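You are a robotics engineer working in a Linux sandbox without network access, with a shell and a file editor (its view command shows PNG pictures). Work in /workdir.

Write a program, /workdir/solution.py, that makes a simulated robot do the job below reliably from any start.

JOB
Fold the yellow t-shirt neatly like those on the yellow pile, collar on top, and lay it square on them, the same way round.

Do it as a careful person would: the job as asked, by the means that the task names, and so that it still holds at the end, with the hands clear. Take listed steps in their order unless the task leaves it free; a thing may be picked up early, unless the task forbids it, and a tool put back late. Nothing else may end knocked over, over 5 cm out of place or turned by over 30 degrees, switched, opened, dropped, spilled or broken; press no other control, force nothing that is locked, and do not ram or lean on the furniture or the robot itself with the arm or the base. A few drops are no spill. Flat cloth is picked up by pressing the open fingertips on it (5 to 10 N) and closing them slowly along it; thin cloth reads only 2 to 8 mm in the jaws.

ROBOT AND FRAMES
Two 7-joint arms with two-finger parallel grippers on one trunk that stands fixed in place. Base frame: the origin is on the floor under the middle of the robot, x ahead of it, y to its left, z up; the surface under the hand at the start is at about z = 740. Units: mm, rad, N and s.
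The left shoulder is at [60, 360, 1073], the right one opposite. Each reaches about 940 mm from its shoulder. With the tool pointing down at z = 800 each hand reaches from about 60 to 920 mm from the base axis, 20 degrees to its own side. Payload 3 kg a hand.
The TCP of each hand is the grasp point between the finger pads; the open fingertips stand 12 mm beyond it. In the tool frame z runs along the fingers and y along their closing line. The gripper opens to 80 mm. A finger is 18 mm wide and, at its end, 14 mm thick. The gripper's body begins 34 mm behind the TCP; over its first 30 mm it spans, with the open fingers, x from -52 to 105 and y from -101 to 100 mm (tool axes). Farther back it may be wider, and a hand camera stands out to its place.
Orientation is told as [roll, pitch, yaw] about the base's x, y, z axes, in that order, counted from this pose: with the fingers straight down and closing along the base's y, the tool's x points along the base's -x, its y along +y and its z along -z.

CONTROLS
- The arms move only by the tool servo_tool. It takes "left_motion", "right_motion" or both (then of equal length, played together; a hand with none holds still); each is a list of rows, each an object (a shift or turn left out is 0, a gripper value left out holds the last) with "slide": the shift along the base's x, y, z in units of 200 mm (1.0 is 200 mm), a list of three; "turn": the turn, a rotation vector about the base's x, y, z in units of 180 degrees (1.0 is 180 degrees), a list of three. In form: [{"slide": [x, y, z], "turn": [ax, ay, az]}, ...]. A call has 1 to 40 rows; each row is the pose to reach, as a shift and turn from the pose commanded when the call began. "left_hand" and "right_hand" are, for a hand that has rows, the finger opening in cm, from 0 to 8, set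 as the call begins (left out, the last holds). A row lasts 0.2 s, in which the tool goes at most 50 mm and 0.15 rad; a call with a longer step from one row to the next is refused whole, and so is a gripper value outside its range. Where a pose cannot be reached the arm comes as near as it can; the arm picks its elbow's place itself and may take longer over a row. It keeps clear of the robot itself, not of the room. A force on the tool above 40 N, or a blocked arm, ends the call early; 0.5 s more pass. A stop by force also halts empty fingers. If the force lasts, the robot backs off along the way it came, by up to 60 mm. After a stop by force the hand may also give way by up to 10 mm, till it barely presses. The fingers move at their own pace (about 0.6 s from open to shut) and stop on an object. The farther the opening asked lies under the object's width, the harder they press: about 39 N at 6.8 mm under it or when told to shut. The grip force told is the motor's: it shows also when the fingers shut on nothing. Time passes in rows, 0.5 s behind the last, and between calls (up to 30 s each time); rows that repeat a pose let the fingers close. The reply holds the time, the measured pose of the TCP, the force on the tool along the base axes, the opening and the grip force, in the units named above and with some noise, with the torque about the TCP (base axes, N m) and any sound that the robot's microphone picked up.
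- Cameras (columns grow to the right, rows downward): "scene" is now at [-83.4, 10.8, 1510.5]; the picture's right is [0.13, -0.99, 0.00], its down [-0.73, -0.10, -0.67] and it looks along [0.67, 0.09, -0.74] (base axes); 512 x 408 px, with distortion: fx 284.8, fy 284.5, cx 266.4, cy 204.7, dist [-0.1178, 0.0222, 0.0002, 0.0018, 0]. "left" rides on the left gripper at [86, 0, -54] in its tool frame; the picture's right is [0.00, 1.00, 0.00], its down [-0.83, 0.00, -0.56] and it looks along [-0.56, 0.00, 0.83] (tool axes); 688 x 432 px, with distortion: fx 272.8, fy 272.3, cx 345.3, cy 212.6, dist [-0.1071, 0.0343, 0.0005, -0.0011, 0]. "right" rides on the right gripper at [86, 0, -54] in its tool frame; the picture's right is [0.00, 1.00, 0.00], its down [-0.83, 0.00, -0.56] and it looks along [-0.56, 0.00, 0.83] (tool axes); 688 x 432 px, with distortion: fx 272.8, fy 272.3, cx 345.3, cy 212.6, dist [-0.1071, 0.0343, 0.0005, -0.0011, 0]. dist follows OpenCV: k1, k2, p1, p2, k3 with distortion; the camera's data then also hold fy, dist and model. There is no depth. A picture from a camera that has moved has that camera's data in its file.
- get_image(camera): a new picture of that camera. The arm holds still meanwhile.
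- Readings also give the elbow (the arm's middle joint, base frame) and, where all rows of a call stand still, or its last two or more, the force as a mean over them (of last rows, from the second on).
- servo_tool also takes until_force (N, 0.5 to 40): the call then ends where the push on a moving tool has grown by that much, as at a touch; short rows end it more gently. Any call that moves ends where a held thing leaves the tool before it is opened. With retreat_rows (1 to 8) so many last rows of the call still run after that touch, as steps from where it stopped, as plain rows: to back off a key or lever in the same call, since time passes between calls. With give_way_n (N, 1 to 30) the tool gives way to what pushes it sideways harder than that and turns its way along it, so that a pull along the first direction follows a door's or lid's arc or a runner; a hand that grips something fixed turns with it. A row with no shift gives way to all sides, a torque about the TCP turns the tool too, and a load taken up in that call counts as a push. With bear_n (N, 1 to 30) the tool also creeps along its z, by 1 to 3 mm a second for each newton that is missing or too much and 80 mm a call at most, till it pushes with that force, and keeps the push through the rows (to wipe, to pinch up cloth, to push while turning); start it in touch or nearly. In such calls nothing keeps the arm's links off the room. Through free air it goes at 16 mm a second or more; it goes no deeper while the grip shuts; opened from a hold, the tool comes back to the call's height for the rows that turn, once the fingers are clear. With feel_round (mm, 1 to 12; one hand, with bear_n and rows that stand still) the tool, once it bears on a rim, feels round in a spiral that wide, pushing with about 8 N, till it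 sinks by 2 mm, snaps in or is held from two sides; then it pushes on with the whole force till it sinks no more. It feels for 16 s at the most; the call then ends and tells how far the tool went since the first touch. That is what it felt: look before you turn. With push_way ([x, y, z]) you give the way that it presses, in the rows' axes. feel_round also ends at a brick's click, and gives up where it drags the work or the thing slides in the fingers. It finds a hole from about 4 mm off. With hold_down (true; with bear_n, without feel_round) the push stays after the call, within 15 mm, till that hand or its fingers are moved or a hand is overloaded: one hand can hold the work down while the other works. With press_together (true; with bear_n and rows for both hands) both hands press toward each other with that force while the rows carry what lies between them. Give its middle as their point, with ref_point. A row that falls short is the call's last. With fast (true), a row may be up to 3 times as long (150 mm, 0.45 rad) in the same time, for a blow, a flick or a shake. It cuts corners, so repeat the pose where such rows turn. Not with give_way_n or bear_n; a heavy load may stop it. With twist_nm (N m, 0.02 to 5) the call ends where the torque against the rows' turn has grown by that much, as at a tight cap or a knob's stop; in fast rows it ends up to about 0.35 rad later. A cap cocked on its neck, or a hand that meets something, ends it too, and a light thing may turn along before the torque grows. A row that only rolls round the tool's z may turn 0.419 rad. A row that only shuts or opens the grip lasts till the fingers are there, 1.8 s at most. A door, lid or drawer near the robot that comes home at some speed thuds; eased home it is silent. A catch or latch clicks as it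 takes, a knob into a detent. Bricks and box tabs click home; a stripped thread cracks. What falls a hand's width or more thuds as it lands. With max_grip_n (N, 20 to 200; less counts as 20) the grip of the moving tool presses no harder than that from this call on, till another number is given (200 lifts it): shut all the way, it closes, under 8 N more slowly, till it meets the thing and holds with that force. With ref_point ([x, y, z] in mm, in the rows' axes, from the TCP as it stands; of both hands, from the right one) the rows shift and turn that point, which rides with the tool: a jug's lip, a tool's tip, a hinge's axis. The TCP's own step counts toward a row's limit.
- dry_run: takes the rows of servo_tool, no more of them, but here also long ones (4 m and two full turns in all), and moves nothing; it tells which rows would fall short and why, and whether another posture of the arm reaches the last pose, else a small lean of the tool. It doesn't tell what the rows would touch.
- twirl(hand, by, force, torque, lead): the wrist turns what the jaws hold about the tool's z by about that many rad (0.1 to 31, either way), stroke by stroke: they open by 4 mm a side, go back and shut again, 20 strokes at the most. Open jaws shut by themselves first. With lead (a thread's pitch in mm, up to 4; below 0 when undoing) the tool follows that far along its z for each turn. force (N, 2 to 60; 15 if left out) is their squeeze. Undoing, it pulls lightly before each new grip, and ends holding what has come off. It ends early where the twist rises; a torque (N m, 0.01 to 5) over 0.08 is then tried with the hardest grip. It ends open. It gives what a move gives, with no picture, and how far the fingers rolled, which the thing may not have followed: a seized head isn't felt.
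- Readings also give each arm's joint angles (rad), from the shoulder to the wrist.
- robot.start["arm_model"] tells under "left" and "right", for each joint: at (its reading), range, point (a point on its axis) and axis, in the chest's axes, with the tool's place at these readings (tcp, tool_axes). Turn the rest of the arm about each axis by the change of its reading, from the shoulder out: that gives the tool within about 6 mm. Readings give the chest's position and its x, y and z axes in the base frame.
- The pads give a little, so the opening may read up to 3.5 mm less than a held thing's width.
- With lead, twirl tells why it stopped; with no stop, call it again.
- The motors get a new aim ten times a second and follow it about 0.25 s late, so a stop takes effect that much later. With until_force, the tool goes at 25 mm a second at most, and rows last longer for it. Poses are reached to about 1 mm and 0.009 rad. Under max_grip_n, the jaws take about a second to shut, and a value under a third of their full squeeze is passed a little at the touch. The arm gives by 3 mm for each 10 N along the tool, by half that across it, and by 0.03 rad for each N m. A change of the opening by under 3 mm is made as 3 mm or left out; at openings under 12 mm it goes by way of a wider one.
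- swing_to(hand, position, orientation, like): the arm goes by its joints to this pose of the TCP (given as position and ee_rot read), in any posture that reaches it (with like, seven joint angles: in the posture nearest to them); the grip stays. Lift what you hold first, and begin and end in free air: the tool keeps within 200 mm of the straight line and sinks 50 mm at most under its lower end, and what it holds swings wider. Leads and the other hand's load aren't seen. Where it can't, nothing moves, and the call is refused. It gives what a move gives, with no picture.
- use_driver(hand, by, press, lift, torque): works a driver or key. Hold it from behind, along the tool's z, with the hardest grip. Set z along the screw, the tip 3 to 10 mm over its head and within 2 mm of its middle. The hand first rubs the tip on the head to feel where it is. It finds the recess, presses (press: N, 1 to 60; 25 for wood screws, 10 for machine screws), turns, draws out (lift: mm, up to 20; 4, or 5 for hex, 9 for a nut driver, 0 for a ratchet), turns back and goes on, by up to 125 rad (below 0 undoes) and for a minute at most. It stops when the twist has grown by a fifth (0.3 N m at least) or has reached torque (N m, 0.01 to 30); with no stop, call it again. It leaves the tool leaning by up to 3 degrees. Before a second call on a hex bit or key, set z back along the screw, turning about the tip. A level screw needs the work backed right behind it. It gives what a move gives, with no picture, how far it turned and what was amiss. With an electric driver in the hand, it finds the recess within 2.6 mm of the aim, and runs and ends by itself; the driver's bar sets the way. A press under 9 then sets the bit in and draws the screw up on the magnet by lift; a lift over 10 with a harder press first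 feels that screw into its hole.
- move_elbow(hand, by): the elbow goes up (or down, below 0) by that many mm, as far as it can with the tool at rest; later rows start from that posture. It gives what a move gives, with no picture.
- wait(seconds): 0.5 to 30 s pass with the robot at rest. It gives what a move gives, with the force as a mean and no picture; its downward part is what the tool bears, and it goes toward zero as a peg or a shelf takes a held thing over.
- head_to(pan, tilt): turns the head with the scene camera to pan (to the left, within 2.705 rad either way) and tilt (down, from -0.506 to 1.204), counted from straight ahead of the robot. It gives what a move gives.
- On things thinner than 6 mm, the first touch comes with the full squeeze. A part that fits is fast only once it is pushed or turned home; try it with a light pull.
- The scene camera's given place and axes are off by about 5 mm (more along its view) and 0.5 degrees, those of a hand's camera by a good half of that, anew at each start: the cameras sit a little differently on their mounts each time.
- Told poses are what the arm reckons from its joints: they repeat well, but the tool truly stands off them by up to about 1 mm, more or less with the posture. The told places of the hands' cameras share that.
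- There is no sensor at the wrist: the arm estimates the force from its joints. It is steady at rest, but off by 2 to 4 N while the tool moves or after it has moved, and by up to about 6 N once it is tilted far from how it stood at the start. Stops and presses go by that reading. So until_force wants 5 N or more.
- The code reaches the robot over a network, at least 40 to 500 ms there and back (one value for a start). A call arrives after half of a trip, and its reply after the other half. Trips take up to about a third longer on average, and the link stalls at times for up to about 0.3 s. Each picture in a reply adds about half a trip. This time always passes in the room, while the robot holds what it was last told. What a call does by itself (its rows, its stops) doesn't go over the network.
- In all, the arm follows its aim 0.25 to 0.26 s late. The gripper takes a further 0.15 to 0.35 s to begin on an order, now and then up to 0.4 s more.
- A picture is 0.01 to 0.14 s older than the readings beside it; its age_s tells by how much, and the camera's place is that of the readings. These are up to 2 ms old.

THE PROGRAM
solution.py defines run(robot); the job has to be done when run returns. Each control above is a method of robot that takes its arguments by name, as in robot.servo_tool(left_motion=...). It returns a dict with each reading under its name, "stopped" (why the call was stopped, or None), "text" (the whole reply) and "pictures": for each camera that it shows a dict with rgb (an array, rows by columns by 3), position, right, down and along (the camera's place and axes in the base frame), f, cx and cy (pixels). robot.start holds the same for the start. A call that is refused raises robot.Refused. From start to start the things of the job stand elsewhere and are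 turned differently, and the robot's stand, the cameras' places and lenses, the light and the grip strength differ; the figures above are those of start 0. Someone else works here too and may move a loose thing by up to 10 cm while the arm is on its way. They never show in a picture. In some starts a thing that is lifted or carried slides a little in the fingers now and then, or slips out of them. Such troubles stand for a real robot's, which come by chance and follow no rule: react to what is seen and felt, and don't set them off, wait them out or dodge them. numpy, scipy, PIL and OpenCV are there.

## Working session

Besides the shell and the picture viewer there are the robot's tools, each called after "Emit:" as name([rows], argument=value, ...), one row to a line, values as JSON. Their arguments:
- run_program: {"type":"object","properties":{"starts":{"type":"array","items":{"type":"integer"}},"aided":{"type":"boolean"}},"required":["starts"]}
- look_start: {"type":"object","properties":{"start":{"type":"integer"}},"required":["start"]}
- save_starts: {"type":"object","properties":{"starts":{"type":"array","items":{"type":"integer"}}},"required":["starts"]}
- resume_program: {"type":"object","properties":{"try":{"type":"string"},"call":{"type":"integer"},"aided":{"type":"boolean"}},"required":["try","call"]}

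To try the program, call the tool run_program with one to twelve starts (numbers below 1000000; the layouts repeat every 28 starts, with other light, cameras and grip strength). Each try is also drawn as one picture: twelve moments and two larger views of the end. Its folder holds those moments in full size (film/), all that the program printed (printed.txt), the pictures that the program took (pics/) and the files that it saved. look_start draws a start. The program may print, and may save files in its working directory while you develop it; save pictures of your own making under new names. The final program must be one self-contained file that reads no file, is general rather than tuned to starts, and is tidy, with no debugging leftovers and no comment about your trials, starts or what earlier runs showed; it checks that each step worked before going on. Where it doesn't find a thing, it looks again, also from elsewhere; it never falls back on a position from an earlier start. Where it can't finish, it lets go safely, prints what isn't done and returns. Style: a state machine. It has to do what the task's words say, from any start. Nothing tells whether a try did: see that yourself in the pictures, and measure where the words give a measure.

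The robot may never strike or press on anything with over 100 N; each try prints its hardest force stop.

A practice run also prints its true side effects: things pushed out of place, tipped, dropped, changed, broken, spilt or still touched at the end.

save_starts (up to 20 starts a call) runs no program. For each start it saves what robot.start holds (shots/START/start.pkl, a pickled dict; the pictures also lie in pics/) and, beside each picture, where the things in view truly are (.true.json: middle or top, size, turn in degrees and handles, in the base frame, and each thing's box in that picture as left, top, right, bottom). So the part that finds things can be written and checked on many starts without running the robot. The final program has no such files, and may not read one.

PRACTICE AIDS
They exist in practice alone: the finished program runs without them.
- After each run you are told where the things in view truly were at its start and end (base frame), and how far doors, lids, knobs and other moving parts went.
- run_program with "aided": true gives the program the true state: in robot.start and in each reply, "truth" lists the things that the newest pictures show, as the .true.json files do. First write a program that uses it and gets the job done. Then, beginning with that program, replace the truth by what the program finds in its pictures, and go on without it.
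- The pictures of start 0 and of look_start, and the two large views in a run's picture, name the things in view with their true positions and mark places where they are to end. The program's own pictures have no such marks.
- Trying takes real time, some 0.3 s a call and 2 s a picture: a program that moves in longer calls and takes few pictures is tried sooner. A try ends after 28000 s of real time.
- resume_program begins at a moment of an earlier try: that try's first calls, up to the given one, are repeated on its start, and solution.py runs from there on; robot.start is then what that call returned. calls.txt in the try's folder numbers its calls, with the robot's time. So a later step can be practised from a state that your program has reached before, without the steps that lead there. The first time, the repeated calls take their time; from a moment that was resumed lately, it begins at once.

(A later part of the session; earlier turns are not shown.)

View /workdir/v/all0.png

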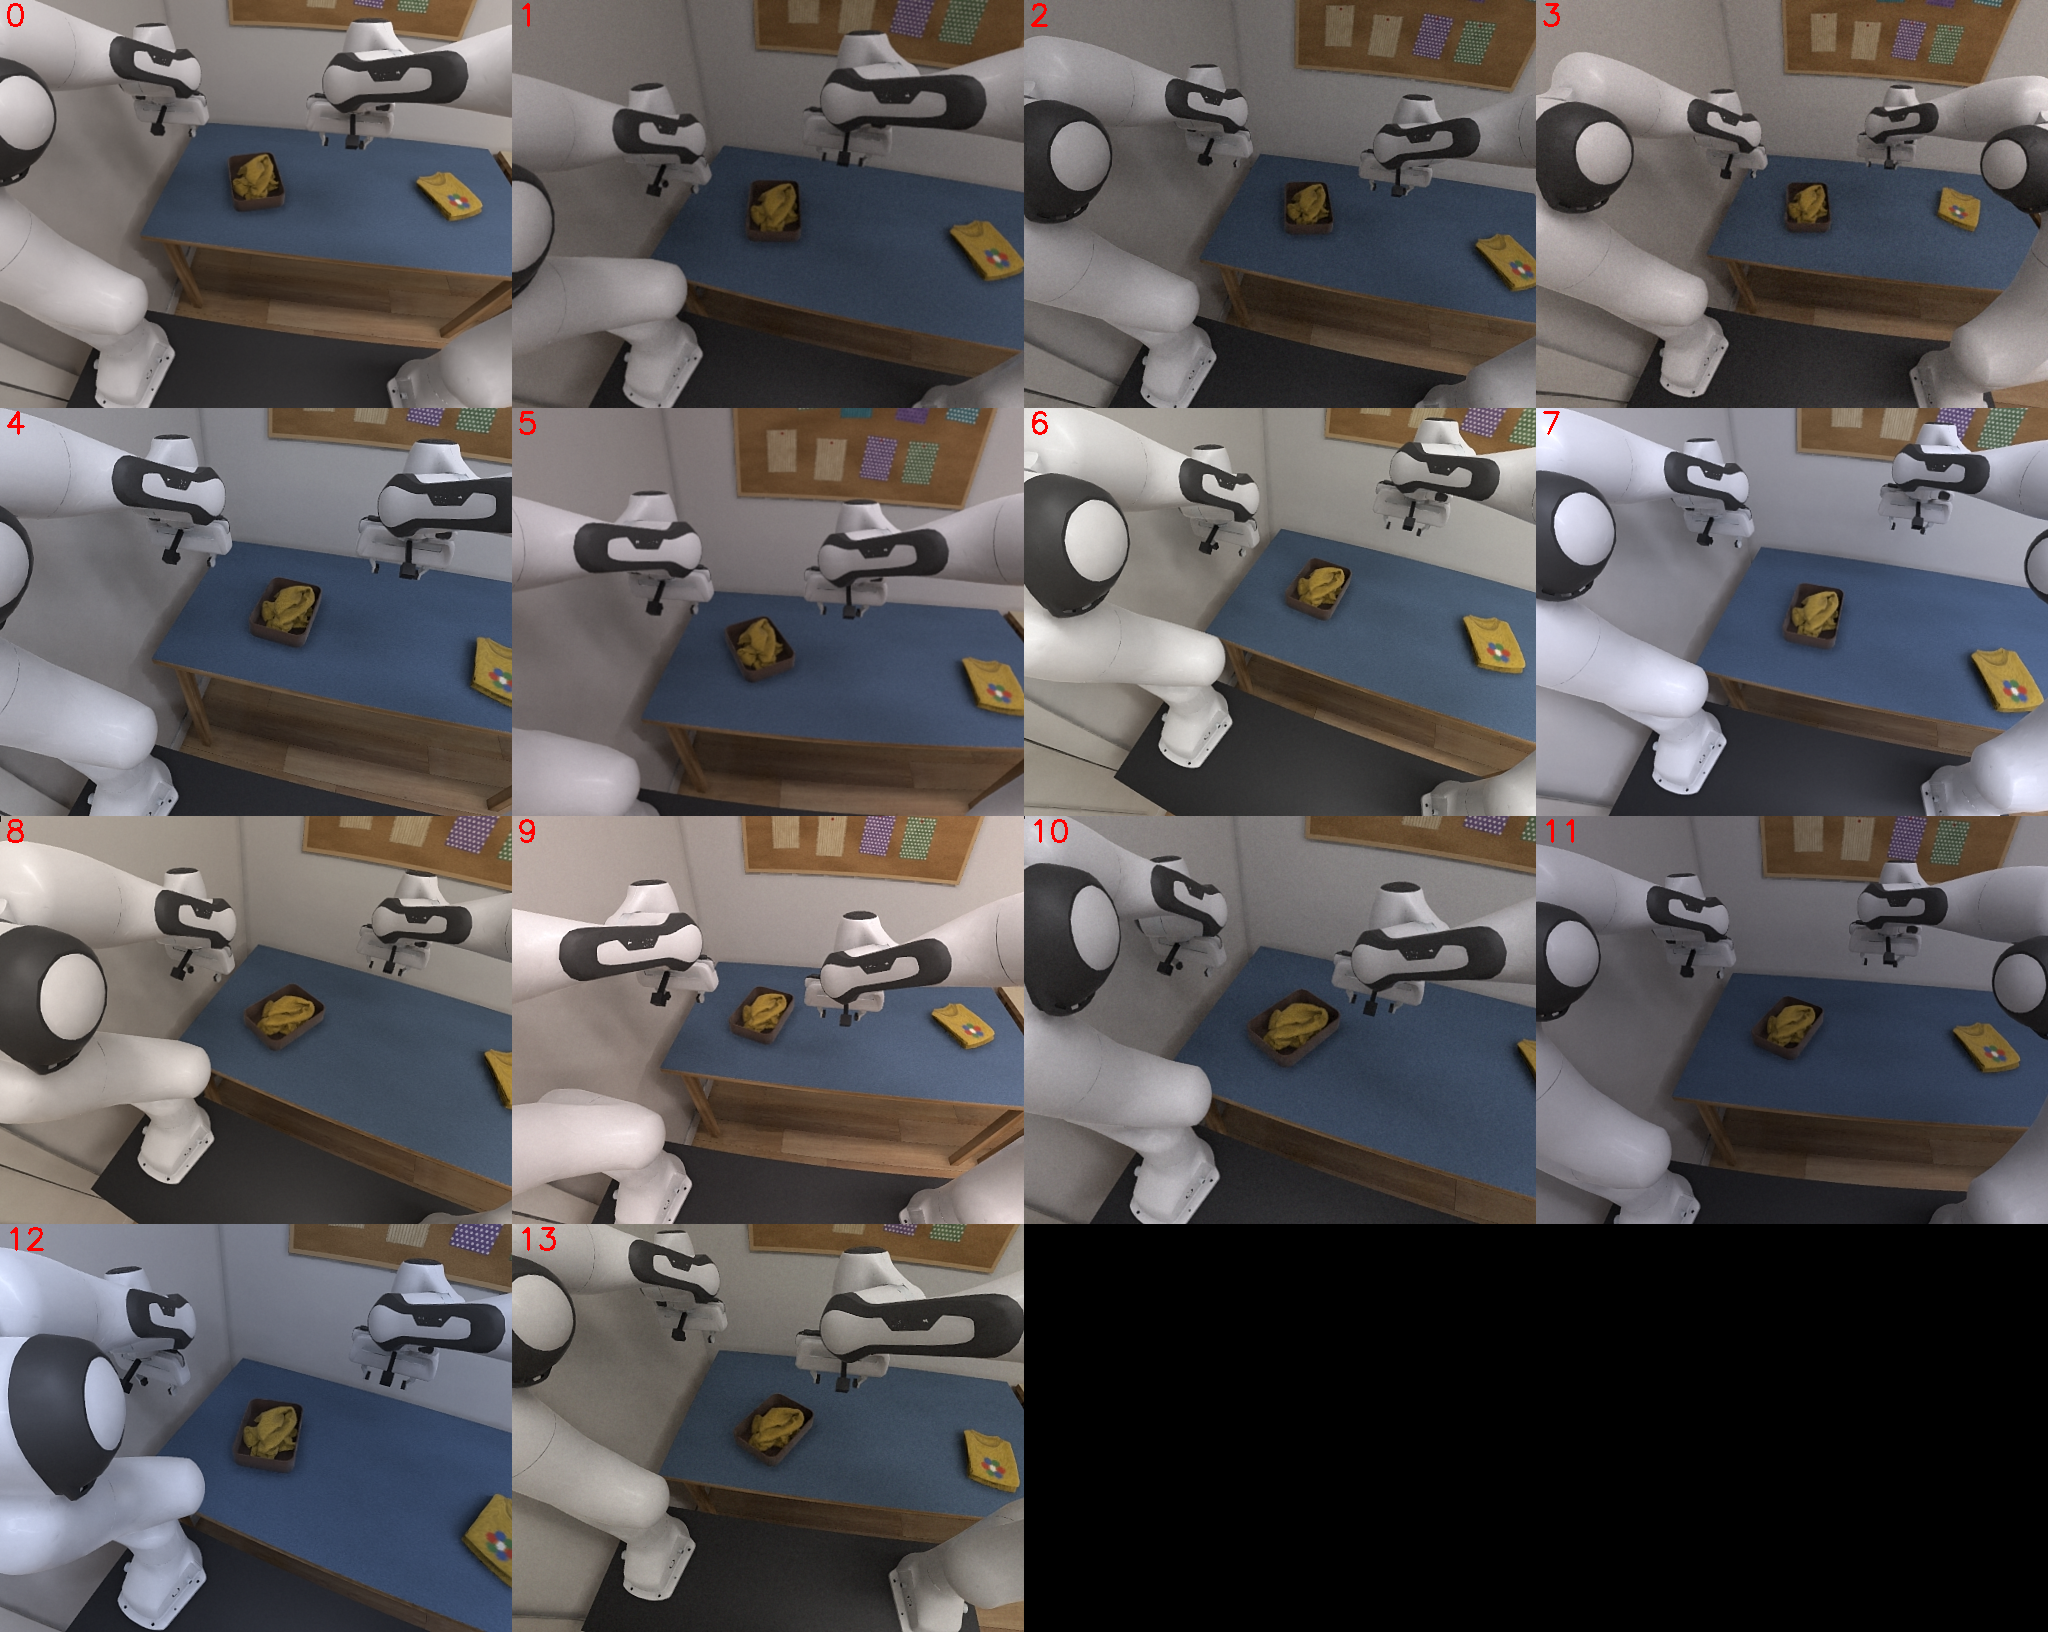

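View /workdir/v/all1.png

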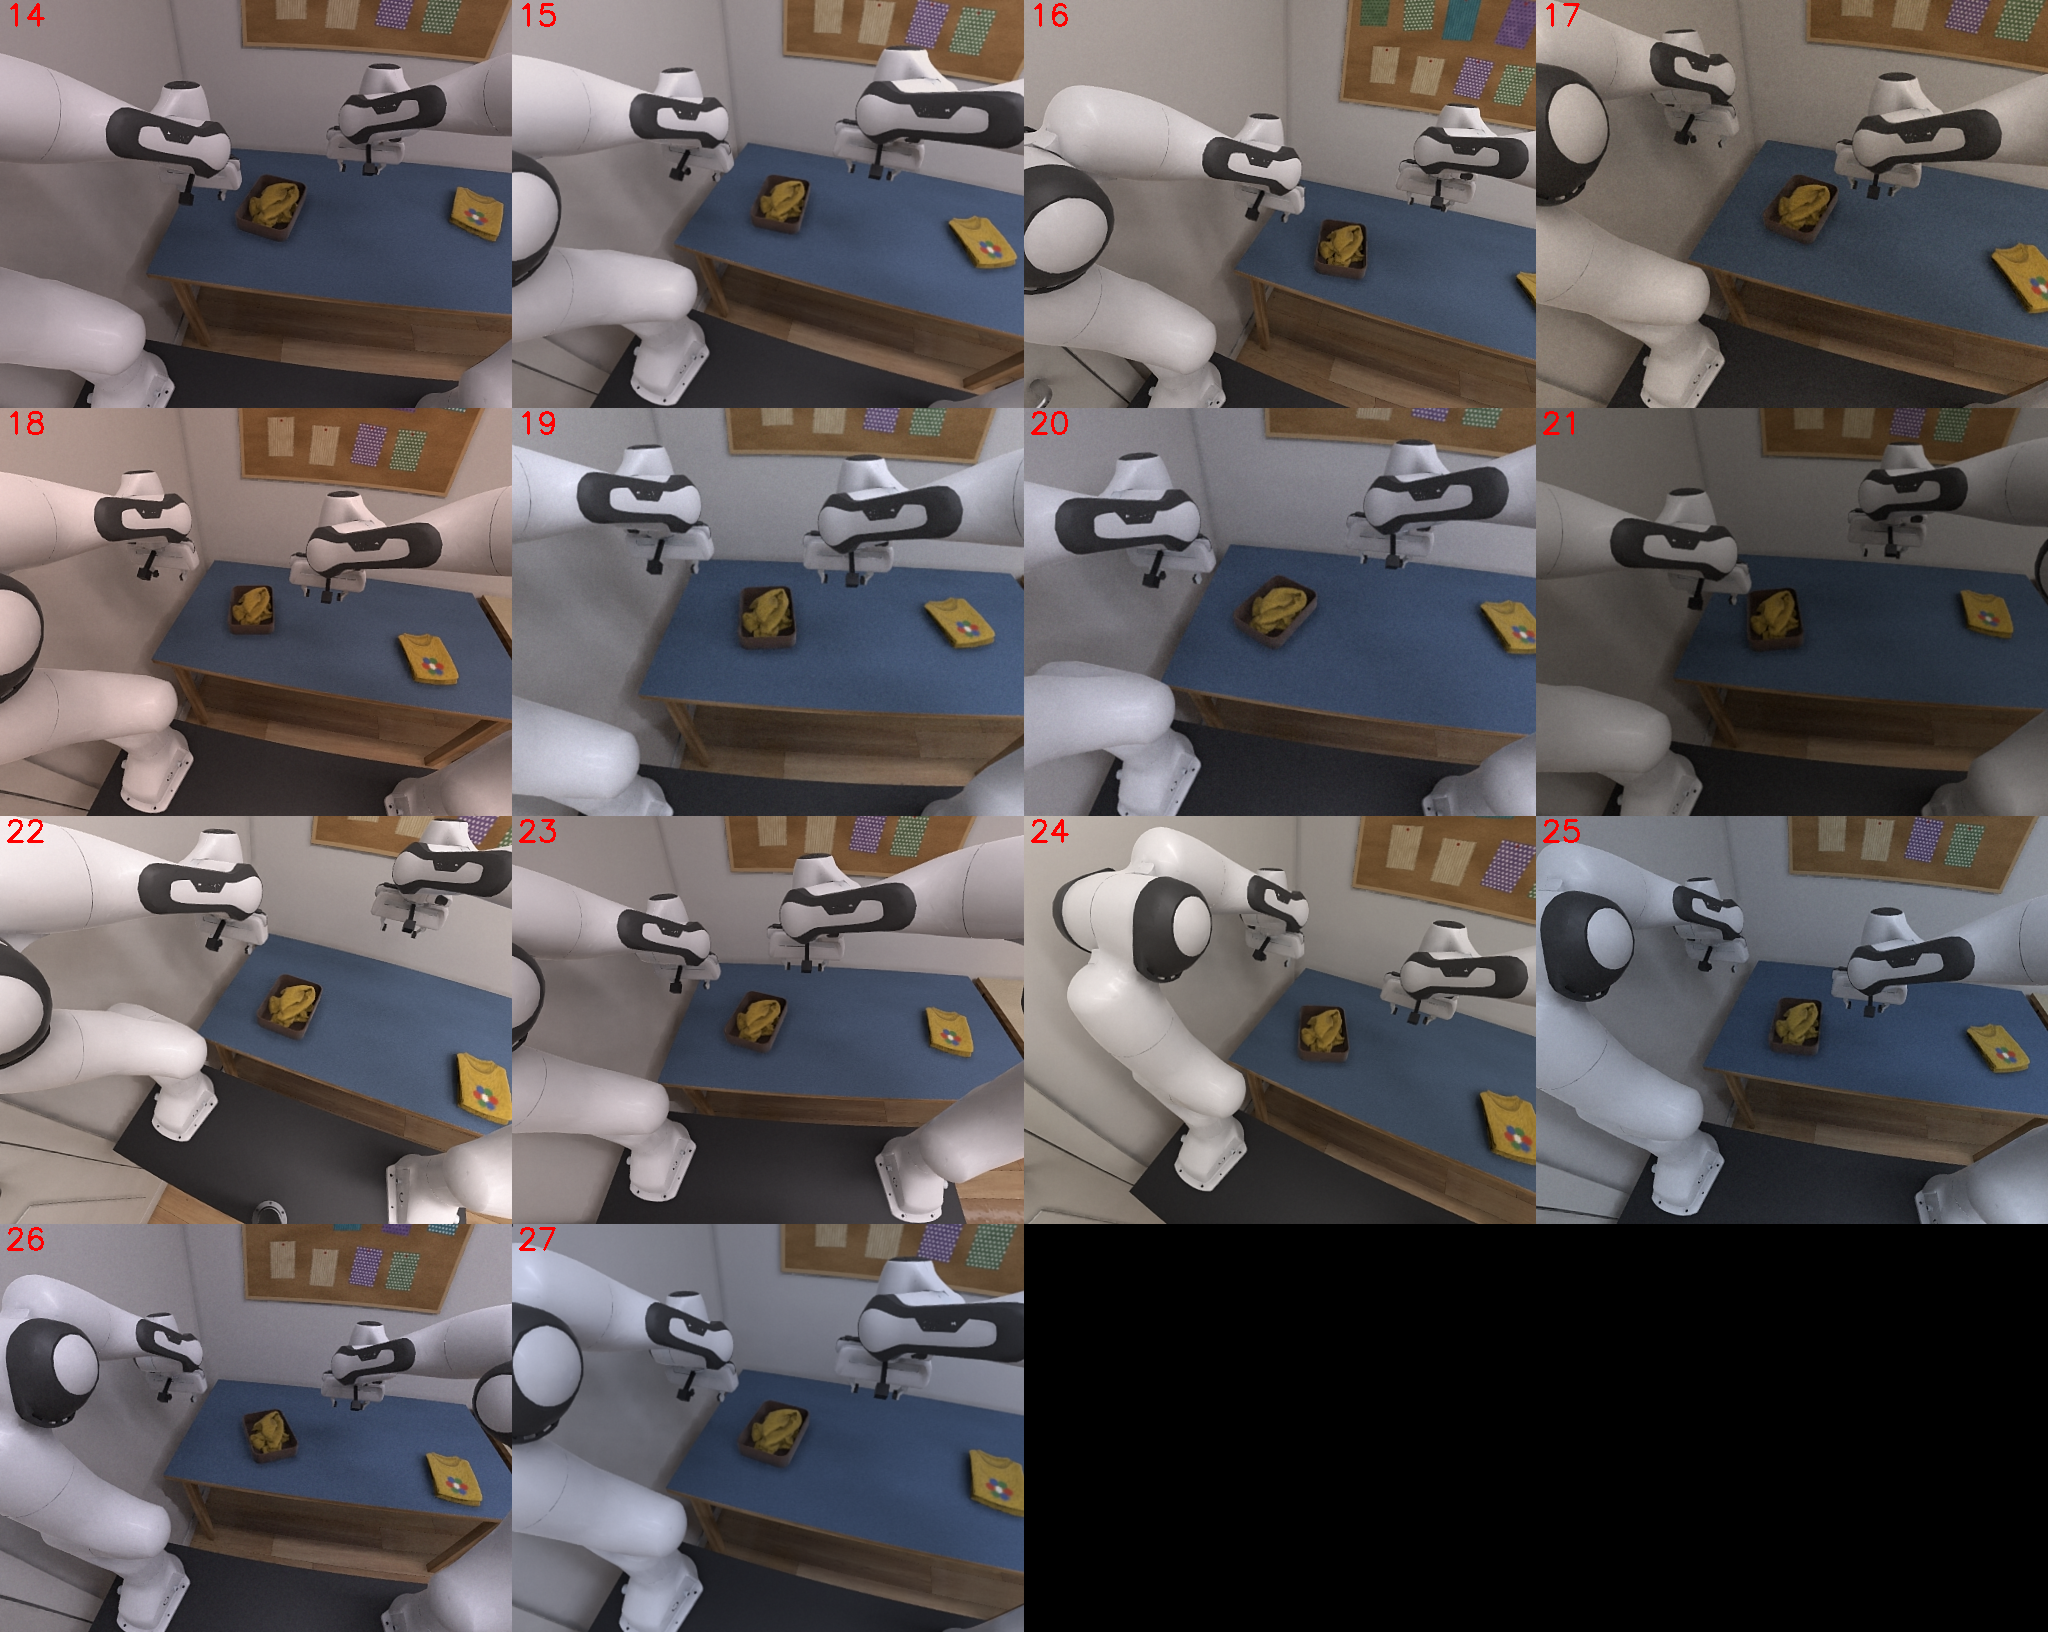

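```bash
cd /workdir; cat > vis.py <<'EOF'
import numpy as np, cv2, json, pickle
def project(cam, P):
    P=np.asarray(P,float)-np.asarray(cam['position'])
    z=P@np.asarray(cam['along']); zz=np.maximum(z,1e-3)
    x=P@np.asarray(cam['right'])/zz; y=P@np.asarray(cam['down'])/zz
    k1,k2,p1,p2,k3=cam['dist']; r2=x*x+y*y
    g=1+k1*r2+k2*r2*r2+k3*r2**3
    u=cam['f']*(x*g+2*p1*x*y+p2*(r2+2*x*x))+cam['cx']
    v=cam['fy']*(y*g+p1*(r2+2*y*y)+2*p2*x*y)+cam['cy']
    bad=(z<1)|(r2>4)
    return np.stack([np.where(bad,-1e3,u),np.where(bad,-1e3,v)],-1)
def top(cam,z=740,x=(150,1100),y=(-1000,700),s=2.0):
    X,Y=np.meshgrid(np.arange(x[1],x[0],-s),np.arange(y[1],y[0],-s),indexing='ij')
    uv=project(cam,np.stack([X,Y,np.full_like(X,z)],-1)).astype(np.float32)
    return cv2.remap(cam['rgb'],uv[...,0],uv[...,1],cv2.INTER_CUBIC)
def load(png):
    c=json.load(open(png[:-4]+'.json')); c['rgb']=cv2.imread(png)[:,:,::-1].copy(); return c
def grid(im,x=(150,1100),y=(-1000,700),s=2.0,step=100):
    im=im.copy()
    for X in range(int(np.ceil(x[0]/step)*step),int(x[1]),step):
        r=int((x[1]-X)/s); cv2.putText(im,str(X),(0,r),0,.35,(255,255,255),1)
        for Y in range(int(np.ceil(y[0]/step)*step),int(y[1]),step):
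            c=int((y[1]-Y)/s); cv2.drawMarker(im,(c,r),(255,255,255),0,4)
    for Y in range(int(np.ceil(y[0]/step)*step),int(y[1]),step):
        c=int((y[1]-Y)/s); cv2.putText(im,str(Y),(c-10,10),0,.35,(255,255,255),1)
    return im
def sheet(ims,n):
    h=max(i.shape[0] for i in ims); w=max(i.shape[1] for i in ims)
    ims=[np.pad(i,((0,h-i.shape[0]),(0,w-i.shape[1]),(0,0))) for i in ims]
    while len(ims)%n: ims.append(ims[0]*0)
    return np.vstack([np.hstack(ims[i:i+n]) for i in range(0,len(ims),n)])
def save(p,im): cv2.imwrite(p,im[:,:,::-1])
EOF
python3 -c "
from vis import *
ims=[]
for s in [0,3,8,12,13,18]:
    d=pickle.load(open(f'shots/{s}/start.pkl','rb'))
    ims.append(grid(top(d['pictures']['scene'])))
save('v/a.png',sheet(ims,2))
"
```

```text
(no output)
```

View /workdir/v/a.png

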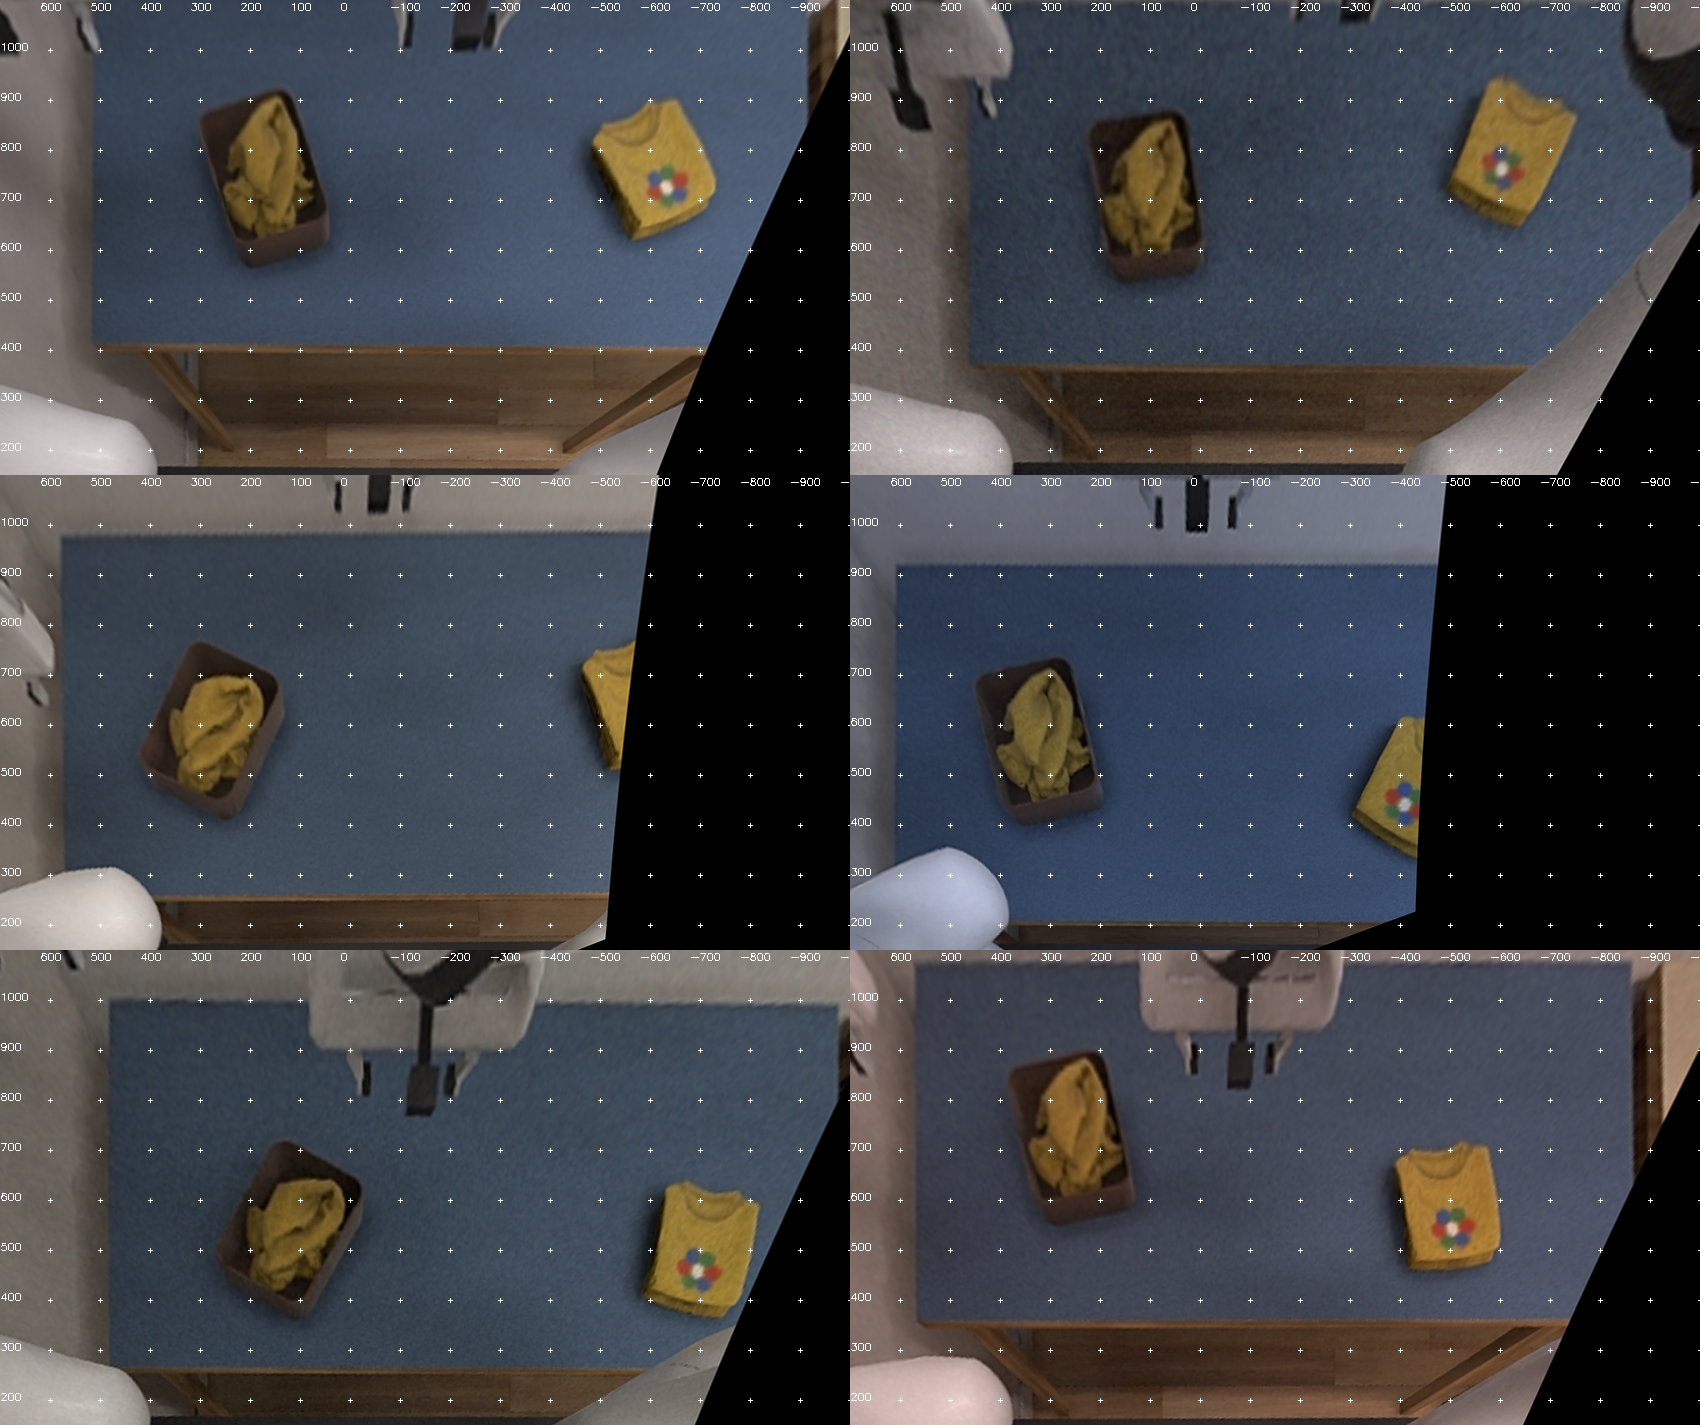

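```bash
cd /workdir; cat > lib0.py <<'EOF'
import time
import numpy as np, cv2
from scipy.spatial.transform import Rotation as Rot, Slerp
DOWN=np.diag([-1.,1.,-1.])
def ori(roll=0,pitch=0,yaw=0):
    return Rot.from_euler('xyz',[roll,pitch,yaw],degrees=True)
class Rig:
    def __init__(s,robot):
        s.r=robot; s.last=robot.start; s.t0=time.time(); s.n=0
    def pos(s,h): return np.array(s.last[h+'_position'],float)
    def rot(s,h): return Rot.from_euler('xyz',s.last[h+'_ee_rot'])
    def gap(s,h): return s.last[h+'_finger_gap']
    def note(s,r,tag=''):
        s.n+=1
        if 'left_position' in r: s.last=r
        L=s.last
        print(f"[{s.n} {tag}] t={L['time']:.1f} real={time.time()-s.t0:.0f} L={L['left_position']} {L['left_finger_gap']} F={L['left_wrist_force']} R={L['right_position']} {L['right_finger_gap']} F={L['right_wrist_force']} stop={r.get('stopped')} pics={list(r.get('pictures',{}))}",flush=True)
        return r
    def path(s,paths,step=40.,turn=.14,hold=0,grip={},**kw):
        """paths: hand -> list of (pos, rot)"""
        cur={h:(s.pos(h),s.rot(h)) for h in paths}
        poses={h:[] for h in paths}
        for k in range(len(next(iter(paths.values())))):
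            n=1; tgt={}
            for h in paths:
                p,q=paths[h][k]; p0,q0=cur[h]
                p=p0 if p is None else np.array(p,float); q=q0 if q is None else q
                tgt[h]=(p,q)
                n=max(n,int(np.ceil(np.linalg.norm(p-p0)/step)),int(np.ceil((q*q0.inv()).magnitude()/turn)))
            for h in paths:
                (p0,q0),(p,q)=cur[h],tgt[h]; rv=(q*q0.inv()).as_rotvec()
                poses[h]+=[(p0+(p-p0)*i/n,Rot.from_rotvec(rv*i/n)*q0) for i in range(1,n+1)]
            cur=tgt
        for h in paths: poses[h]+=[poses[h][-1]]*hold
        return s.play(poses,grip,**kw)
    def play(s,poses,grip={},**kw):
        N=len(next(iter(poses.values())))
        for a in range(0,N,40):
            args=dict(kw)
            for h in poses:
                p0,q0=s.pos(h),s.rot(h)
                args[h+'_motion']=[{'slide':((p-p0)/200).tolist(),'turn':((q*q0.inv()).as_rotvec()/np.pi).tolist()} for p,q in poses[h][a:a+40]]
                if h in grip: args[h+'_hand']=grip[h]/10
            r=s.note(s.r.servo_tool(**args),'servo')
            if r['stopped']: break
        return r
    def go(s,h,p=None,q=None,g=None,**kw):
        return s.path({h:[(p,q)]},grip={} if g is None else {h:g},**kw)
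    def pic(s,c):
        r=s.note(s.r.get_image(camera=c),'pic '+c); return r['pictures'][c]
    def head(s,pan,tilt): return s.note(s.r.head_to(pan=pan,tilt=tilt),'head')
EOF
cat > solution.py <<'EOF'
import sys,os
sys.path.insert(0,'/workdir')
from lib0 import *
def run(robot):
    print(os.getcwd())
    R=Rig(robot)
    r=R.path({'right':[([600,-560,950],ori(0,25,0))],'left':[([720,150,900],ori())]})
    print(r['text']); print(r.keys())
    R.pic('right')
    R.go('left',[720,150,790],until_force=6)
    R.go('left',g=0,hold=4)
    R.go('left',[680,130,1250])
    R.pic('scene')
    R.go('left',[600,-150,1250])
    R.head(-.2,.7)
    R.pic('scene')
EOF
```

```text
(no output)
```

Emit:
run_program(starts=[0], aided=true)

```text
start 0: the program ran to its end; ended at 19 s after 9 calls; force stops 0; side effects: painting tee is still touched; picture: runs/003_start0/film.png
truly, at the start (base frame, mm): yellow t-shirt middle [713.0, 156.0, 778.0], its own corners (two of the hem, then the upper outer ends) [[699.0, 122.0, 746.0], [691.0, 181.0, 746.0], [659.0, 232.0, 746.0], [766.0, 128.0, 746.0]], the middle of its top edge [710.0, 201.0, 792.0], 19% lying open; felt basket middle [704.0, 164.0, 770.0], turned -72.0 degrees
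truly, at the end (base frame, mm): yellow t-shirt middle [628.0, -45.0, 1184.0], its own corners (two of the hem, then the upper outer ends) [[607.0, -60.0, 1062.0], [561.0, -23.0, 1070.0], [574.0, 4.0, 1152.0], [710.0, -49.0, 1044.0]], the middle of its top edge [606.0, -23.0, 1220.0], 13% lying open; folded yellow t-shirt middle [747.0, -584.0, 771.0], turned -63.0 degrees; folded yellow t-shirt middle [750.0, -595.0, 750.0], turned -66.0 degrees
e_rot: [0.002, 0.002, 0.0]
left_wrist_force: [-0.1, 0.3, 0.0]
left_ft_torque: [-0.15, -0.02, -0.03]
left_finger_gap: 80.0
left_grasp_force: 0.0
left_joint angles: [0.239, 0.63, 0.082, 1.609, -0.063, 0.906, 0.344]
left_elbow: [303.9, 294.0, 1280.0]
right_position: [599.7, -560.6, 950.4]
right_ee_rot: [0.007, 0.433, 0.002]
right_wrist_force: [1.4, 2.0, -1.1]
right_ft_torque: [-0.06, 0.15, -0.08]
right_finger_gap: 80.0
right_grasp_force: 0.1
right_joint angles: [-0.068, 0.473, -0.288, 1.707, -0.009, 1.389, -0.349]
right_elbow: [272.1, -397.9, 1318.2]
left joints allow a turn about the tool's z of: [4.363, -2.094]
right joints allow a turn about the tool's z of: [2.967, -3.491]
chest position: [-0.2, 0.2, 1073.2]
chest axes: [[1.0, -0.0001, 0.0002], [0.0001, 1.0, -0.0002], [-0.0002, 0.0002, 1.0]]
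head pan, tilt: [0.134, 0.834]
dict_keys(['stopped', 'text', 'time', 'left_position', 'left_ee_rot', 'left_wrist_force', 'left_ft_torque', 'left_finger_gap', 'left_grasp_force', 'left_joint angles', 'left_elbow', 'right_position', 'right_ee_rot', 'right_wrist_force', 'right_ft_torque', 'right_finger_gap', 'right_grasp_force', 'right_joint angles', 'right_elbow', "left joints allow a turn about the tool's z of", "right joints allow a turn about the tool's z of", 'chest position', 'chest axes', 'head pan, tilt', 'truth', 'pictures'])
[2 pic right] t=3.2 real=4 L=[720.2, 150.9, 900.2] 80.0 F=[-0.1, 0.3, 0.0] R=[599.7, -560.6, 950.4] 80.0 F=[1.4, 2.0, -1.1] stop=None pics=['right']
[3 servo] t=8.2 real=24 L=[719.8, 149.4, 790.3] 80.0 F=[-0.2, 0.1, 1.1] R=[599.6, -559.6, 949.9] 80.0 F=[1.8, 1.9, -1.2] stop=None pics=[]
[4 servo] t=12.6 real=62 L=[719.9, 149.2, 790.0] 8.6 F=[-0.5, 0.1, 0.6] R=[599.7, -559.5, 949.9] 80.0 F=[1.7, 1.9, -1.2] stop=None pics=[]
[5 servo] t=15.6 real=90 L=[679.6, 130.4, 1249.9] 8.5 F=[0.0, -0.3, -1.7] R=[599.8, -559.5, 950.0] 80.0 F=[2.0, 1.5, -1.8] stop=None pics=[]
[6 pic scene] t=15.6 real=92 L=[679.6, 130.4, 1249.9] 8.5 F=[0.0, -0.3, -1.7] R=[599.8, -559.5, 950.0] 80.0 F=[2.0, 1.5, -1.8] stop=None pics=['scene']
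[7 servo] t=18.1 real=111 L=[630.8, -39.4, 1250.5] 8.5 F=[0.0, -0.2, -1.5] R=[600.1, -559.6, 950.2] 80.0 F=[2.3, 1.1, -0.3] stop=None pics=[]
[8 head] t=19.3 real=119 L=[630.9, -39.5, 1250.4] 8.5 F=[-0.2, -0.3, -1.6] R=[600.1, -559.6, 950.2] 80.0 F=[2.2, 1.2, -0.4] stop=None pics=[]
[9 pic scene] t=19.3 real=120 L=[630.9, -39.5, 1250.4] 8.5 F=[-0.2, -0.3, -1.6] R=[600.1, -559.6, 950.2] 80.0 F=[2.2, 1.2, -0.4] stop=None pics=['scene']
```

```bash
cd /workdir; ls -R runs | head -60; cat runs/003_start0/calls.txt; head -5 runs/003_start0/printed.txt; cat runs/003_start0/pics/*right.true.json
```

```text
runs:
003_start0

runs/003_start0:
calls.txt
film
film.png
pics
printed.txt
solution.py

runs/003_start0/film:
00_0s.png
01_0s.png
02_8s.png
03_8s.png
04_16s.png
05_16s.png
06_16s.png
07_16s.png
08_19s.png
09_19s.png
10_19s.png
11_19s.png

runs/003_start0/pics:
000_left.json
000_left.png
000_right.json
000_right.png
000_scene.json
000_scene.png
002_right.json
002_right.png
008_scene.json
008_scene.png
011_scene.json
011_scene.png
1 3.2 s servo_tool
2 3.2 s get_image
3 8.2 s servo_tool
4 12.6 s servo_tool
5 15.6 s servo_tool
6 15.6 s get_image
7 18.1 s servo_tool
8 19.3 s head_to
9 19.4 s get_image
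/workdir/runs/003_start0
[1 servo] t=3.2 real=3 L=[720.2, 150.9, 900.2] 80.0 F=[-0.1, 0.3, 0.0] R=[599.7, -560.6, 950.4] 80.0 F=[1.4, 2.0, -1.1] stop=None pics=[]
time: 3.2
left_position: [720.2, 150.9, 900.2]
left_ee_rot: [0.002, 0.002, 0.0]cat: 'runs/003_start0/pics/*right.true.json': No such file or directory
```

View /workdir/runs/003_start0/film.png

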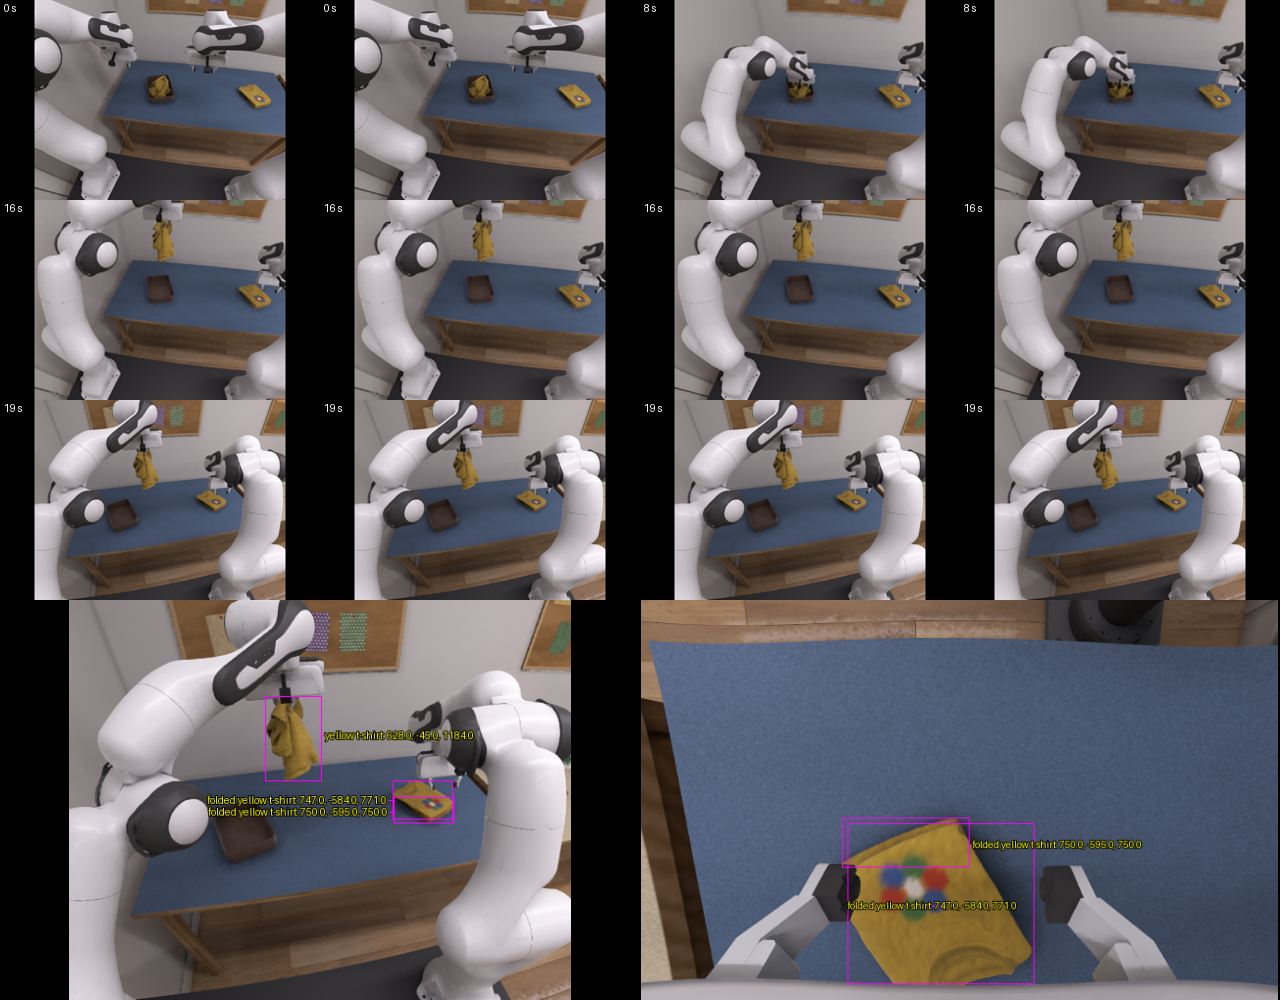

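```bash
cd /workdir; python3 -c "
from vis import *
a=load('runs/003_start0/pics/002_right.png'); b=load('runs/003_start0/pics/011_scene.png')
t=grid(top(a,781,(600,900),(-750,-430),.5),(600,900),(-750,-430),.5,50)
save('v/a.png',sheet([t,cv2.resize(b['rgb'][70:220,160:320],None,fx=4,fy=4,interpolation=cv2.INTER_CUBIC),a['rgb']],3))
"; grep -n truth runs/003_start0/printed.txt | head -3
```

```text
25:dict_keys(['stopped', 'text', 'time', 'left_position', 'left_ee_rot', 'left_wrist_force', 'left_ft_torque', 'left_finger_gap', 'left_grasp_force', 'left_joint angles', 'left_elbow', 'right_position', 'right_ee_rot', 'right_wrist_force', 'right_ft_torque', 'right_finger_gap', 'right_grasp_force', 'right_joint angles', 'right_elbow', "left joints allow a turn about the tool's z of", "right joints allow a turn about the tool's z of", 'chest position', 'chest axes', 'head pan, tilt', 'truth', 'pictures'])
```

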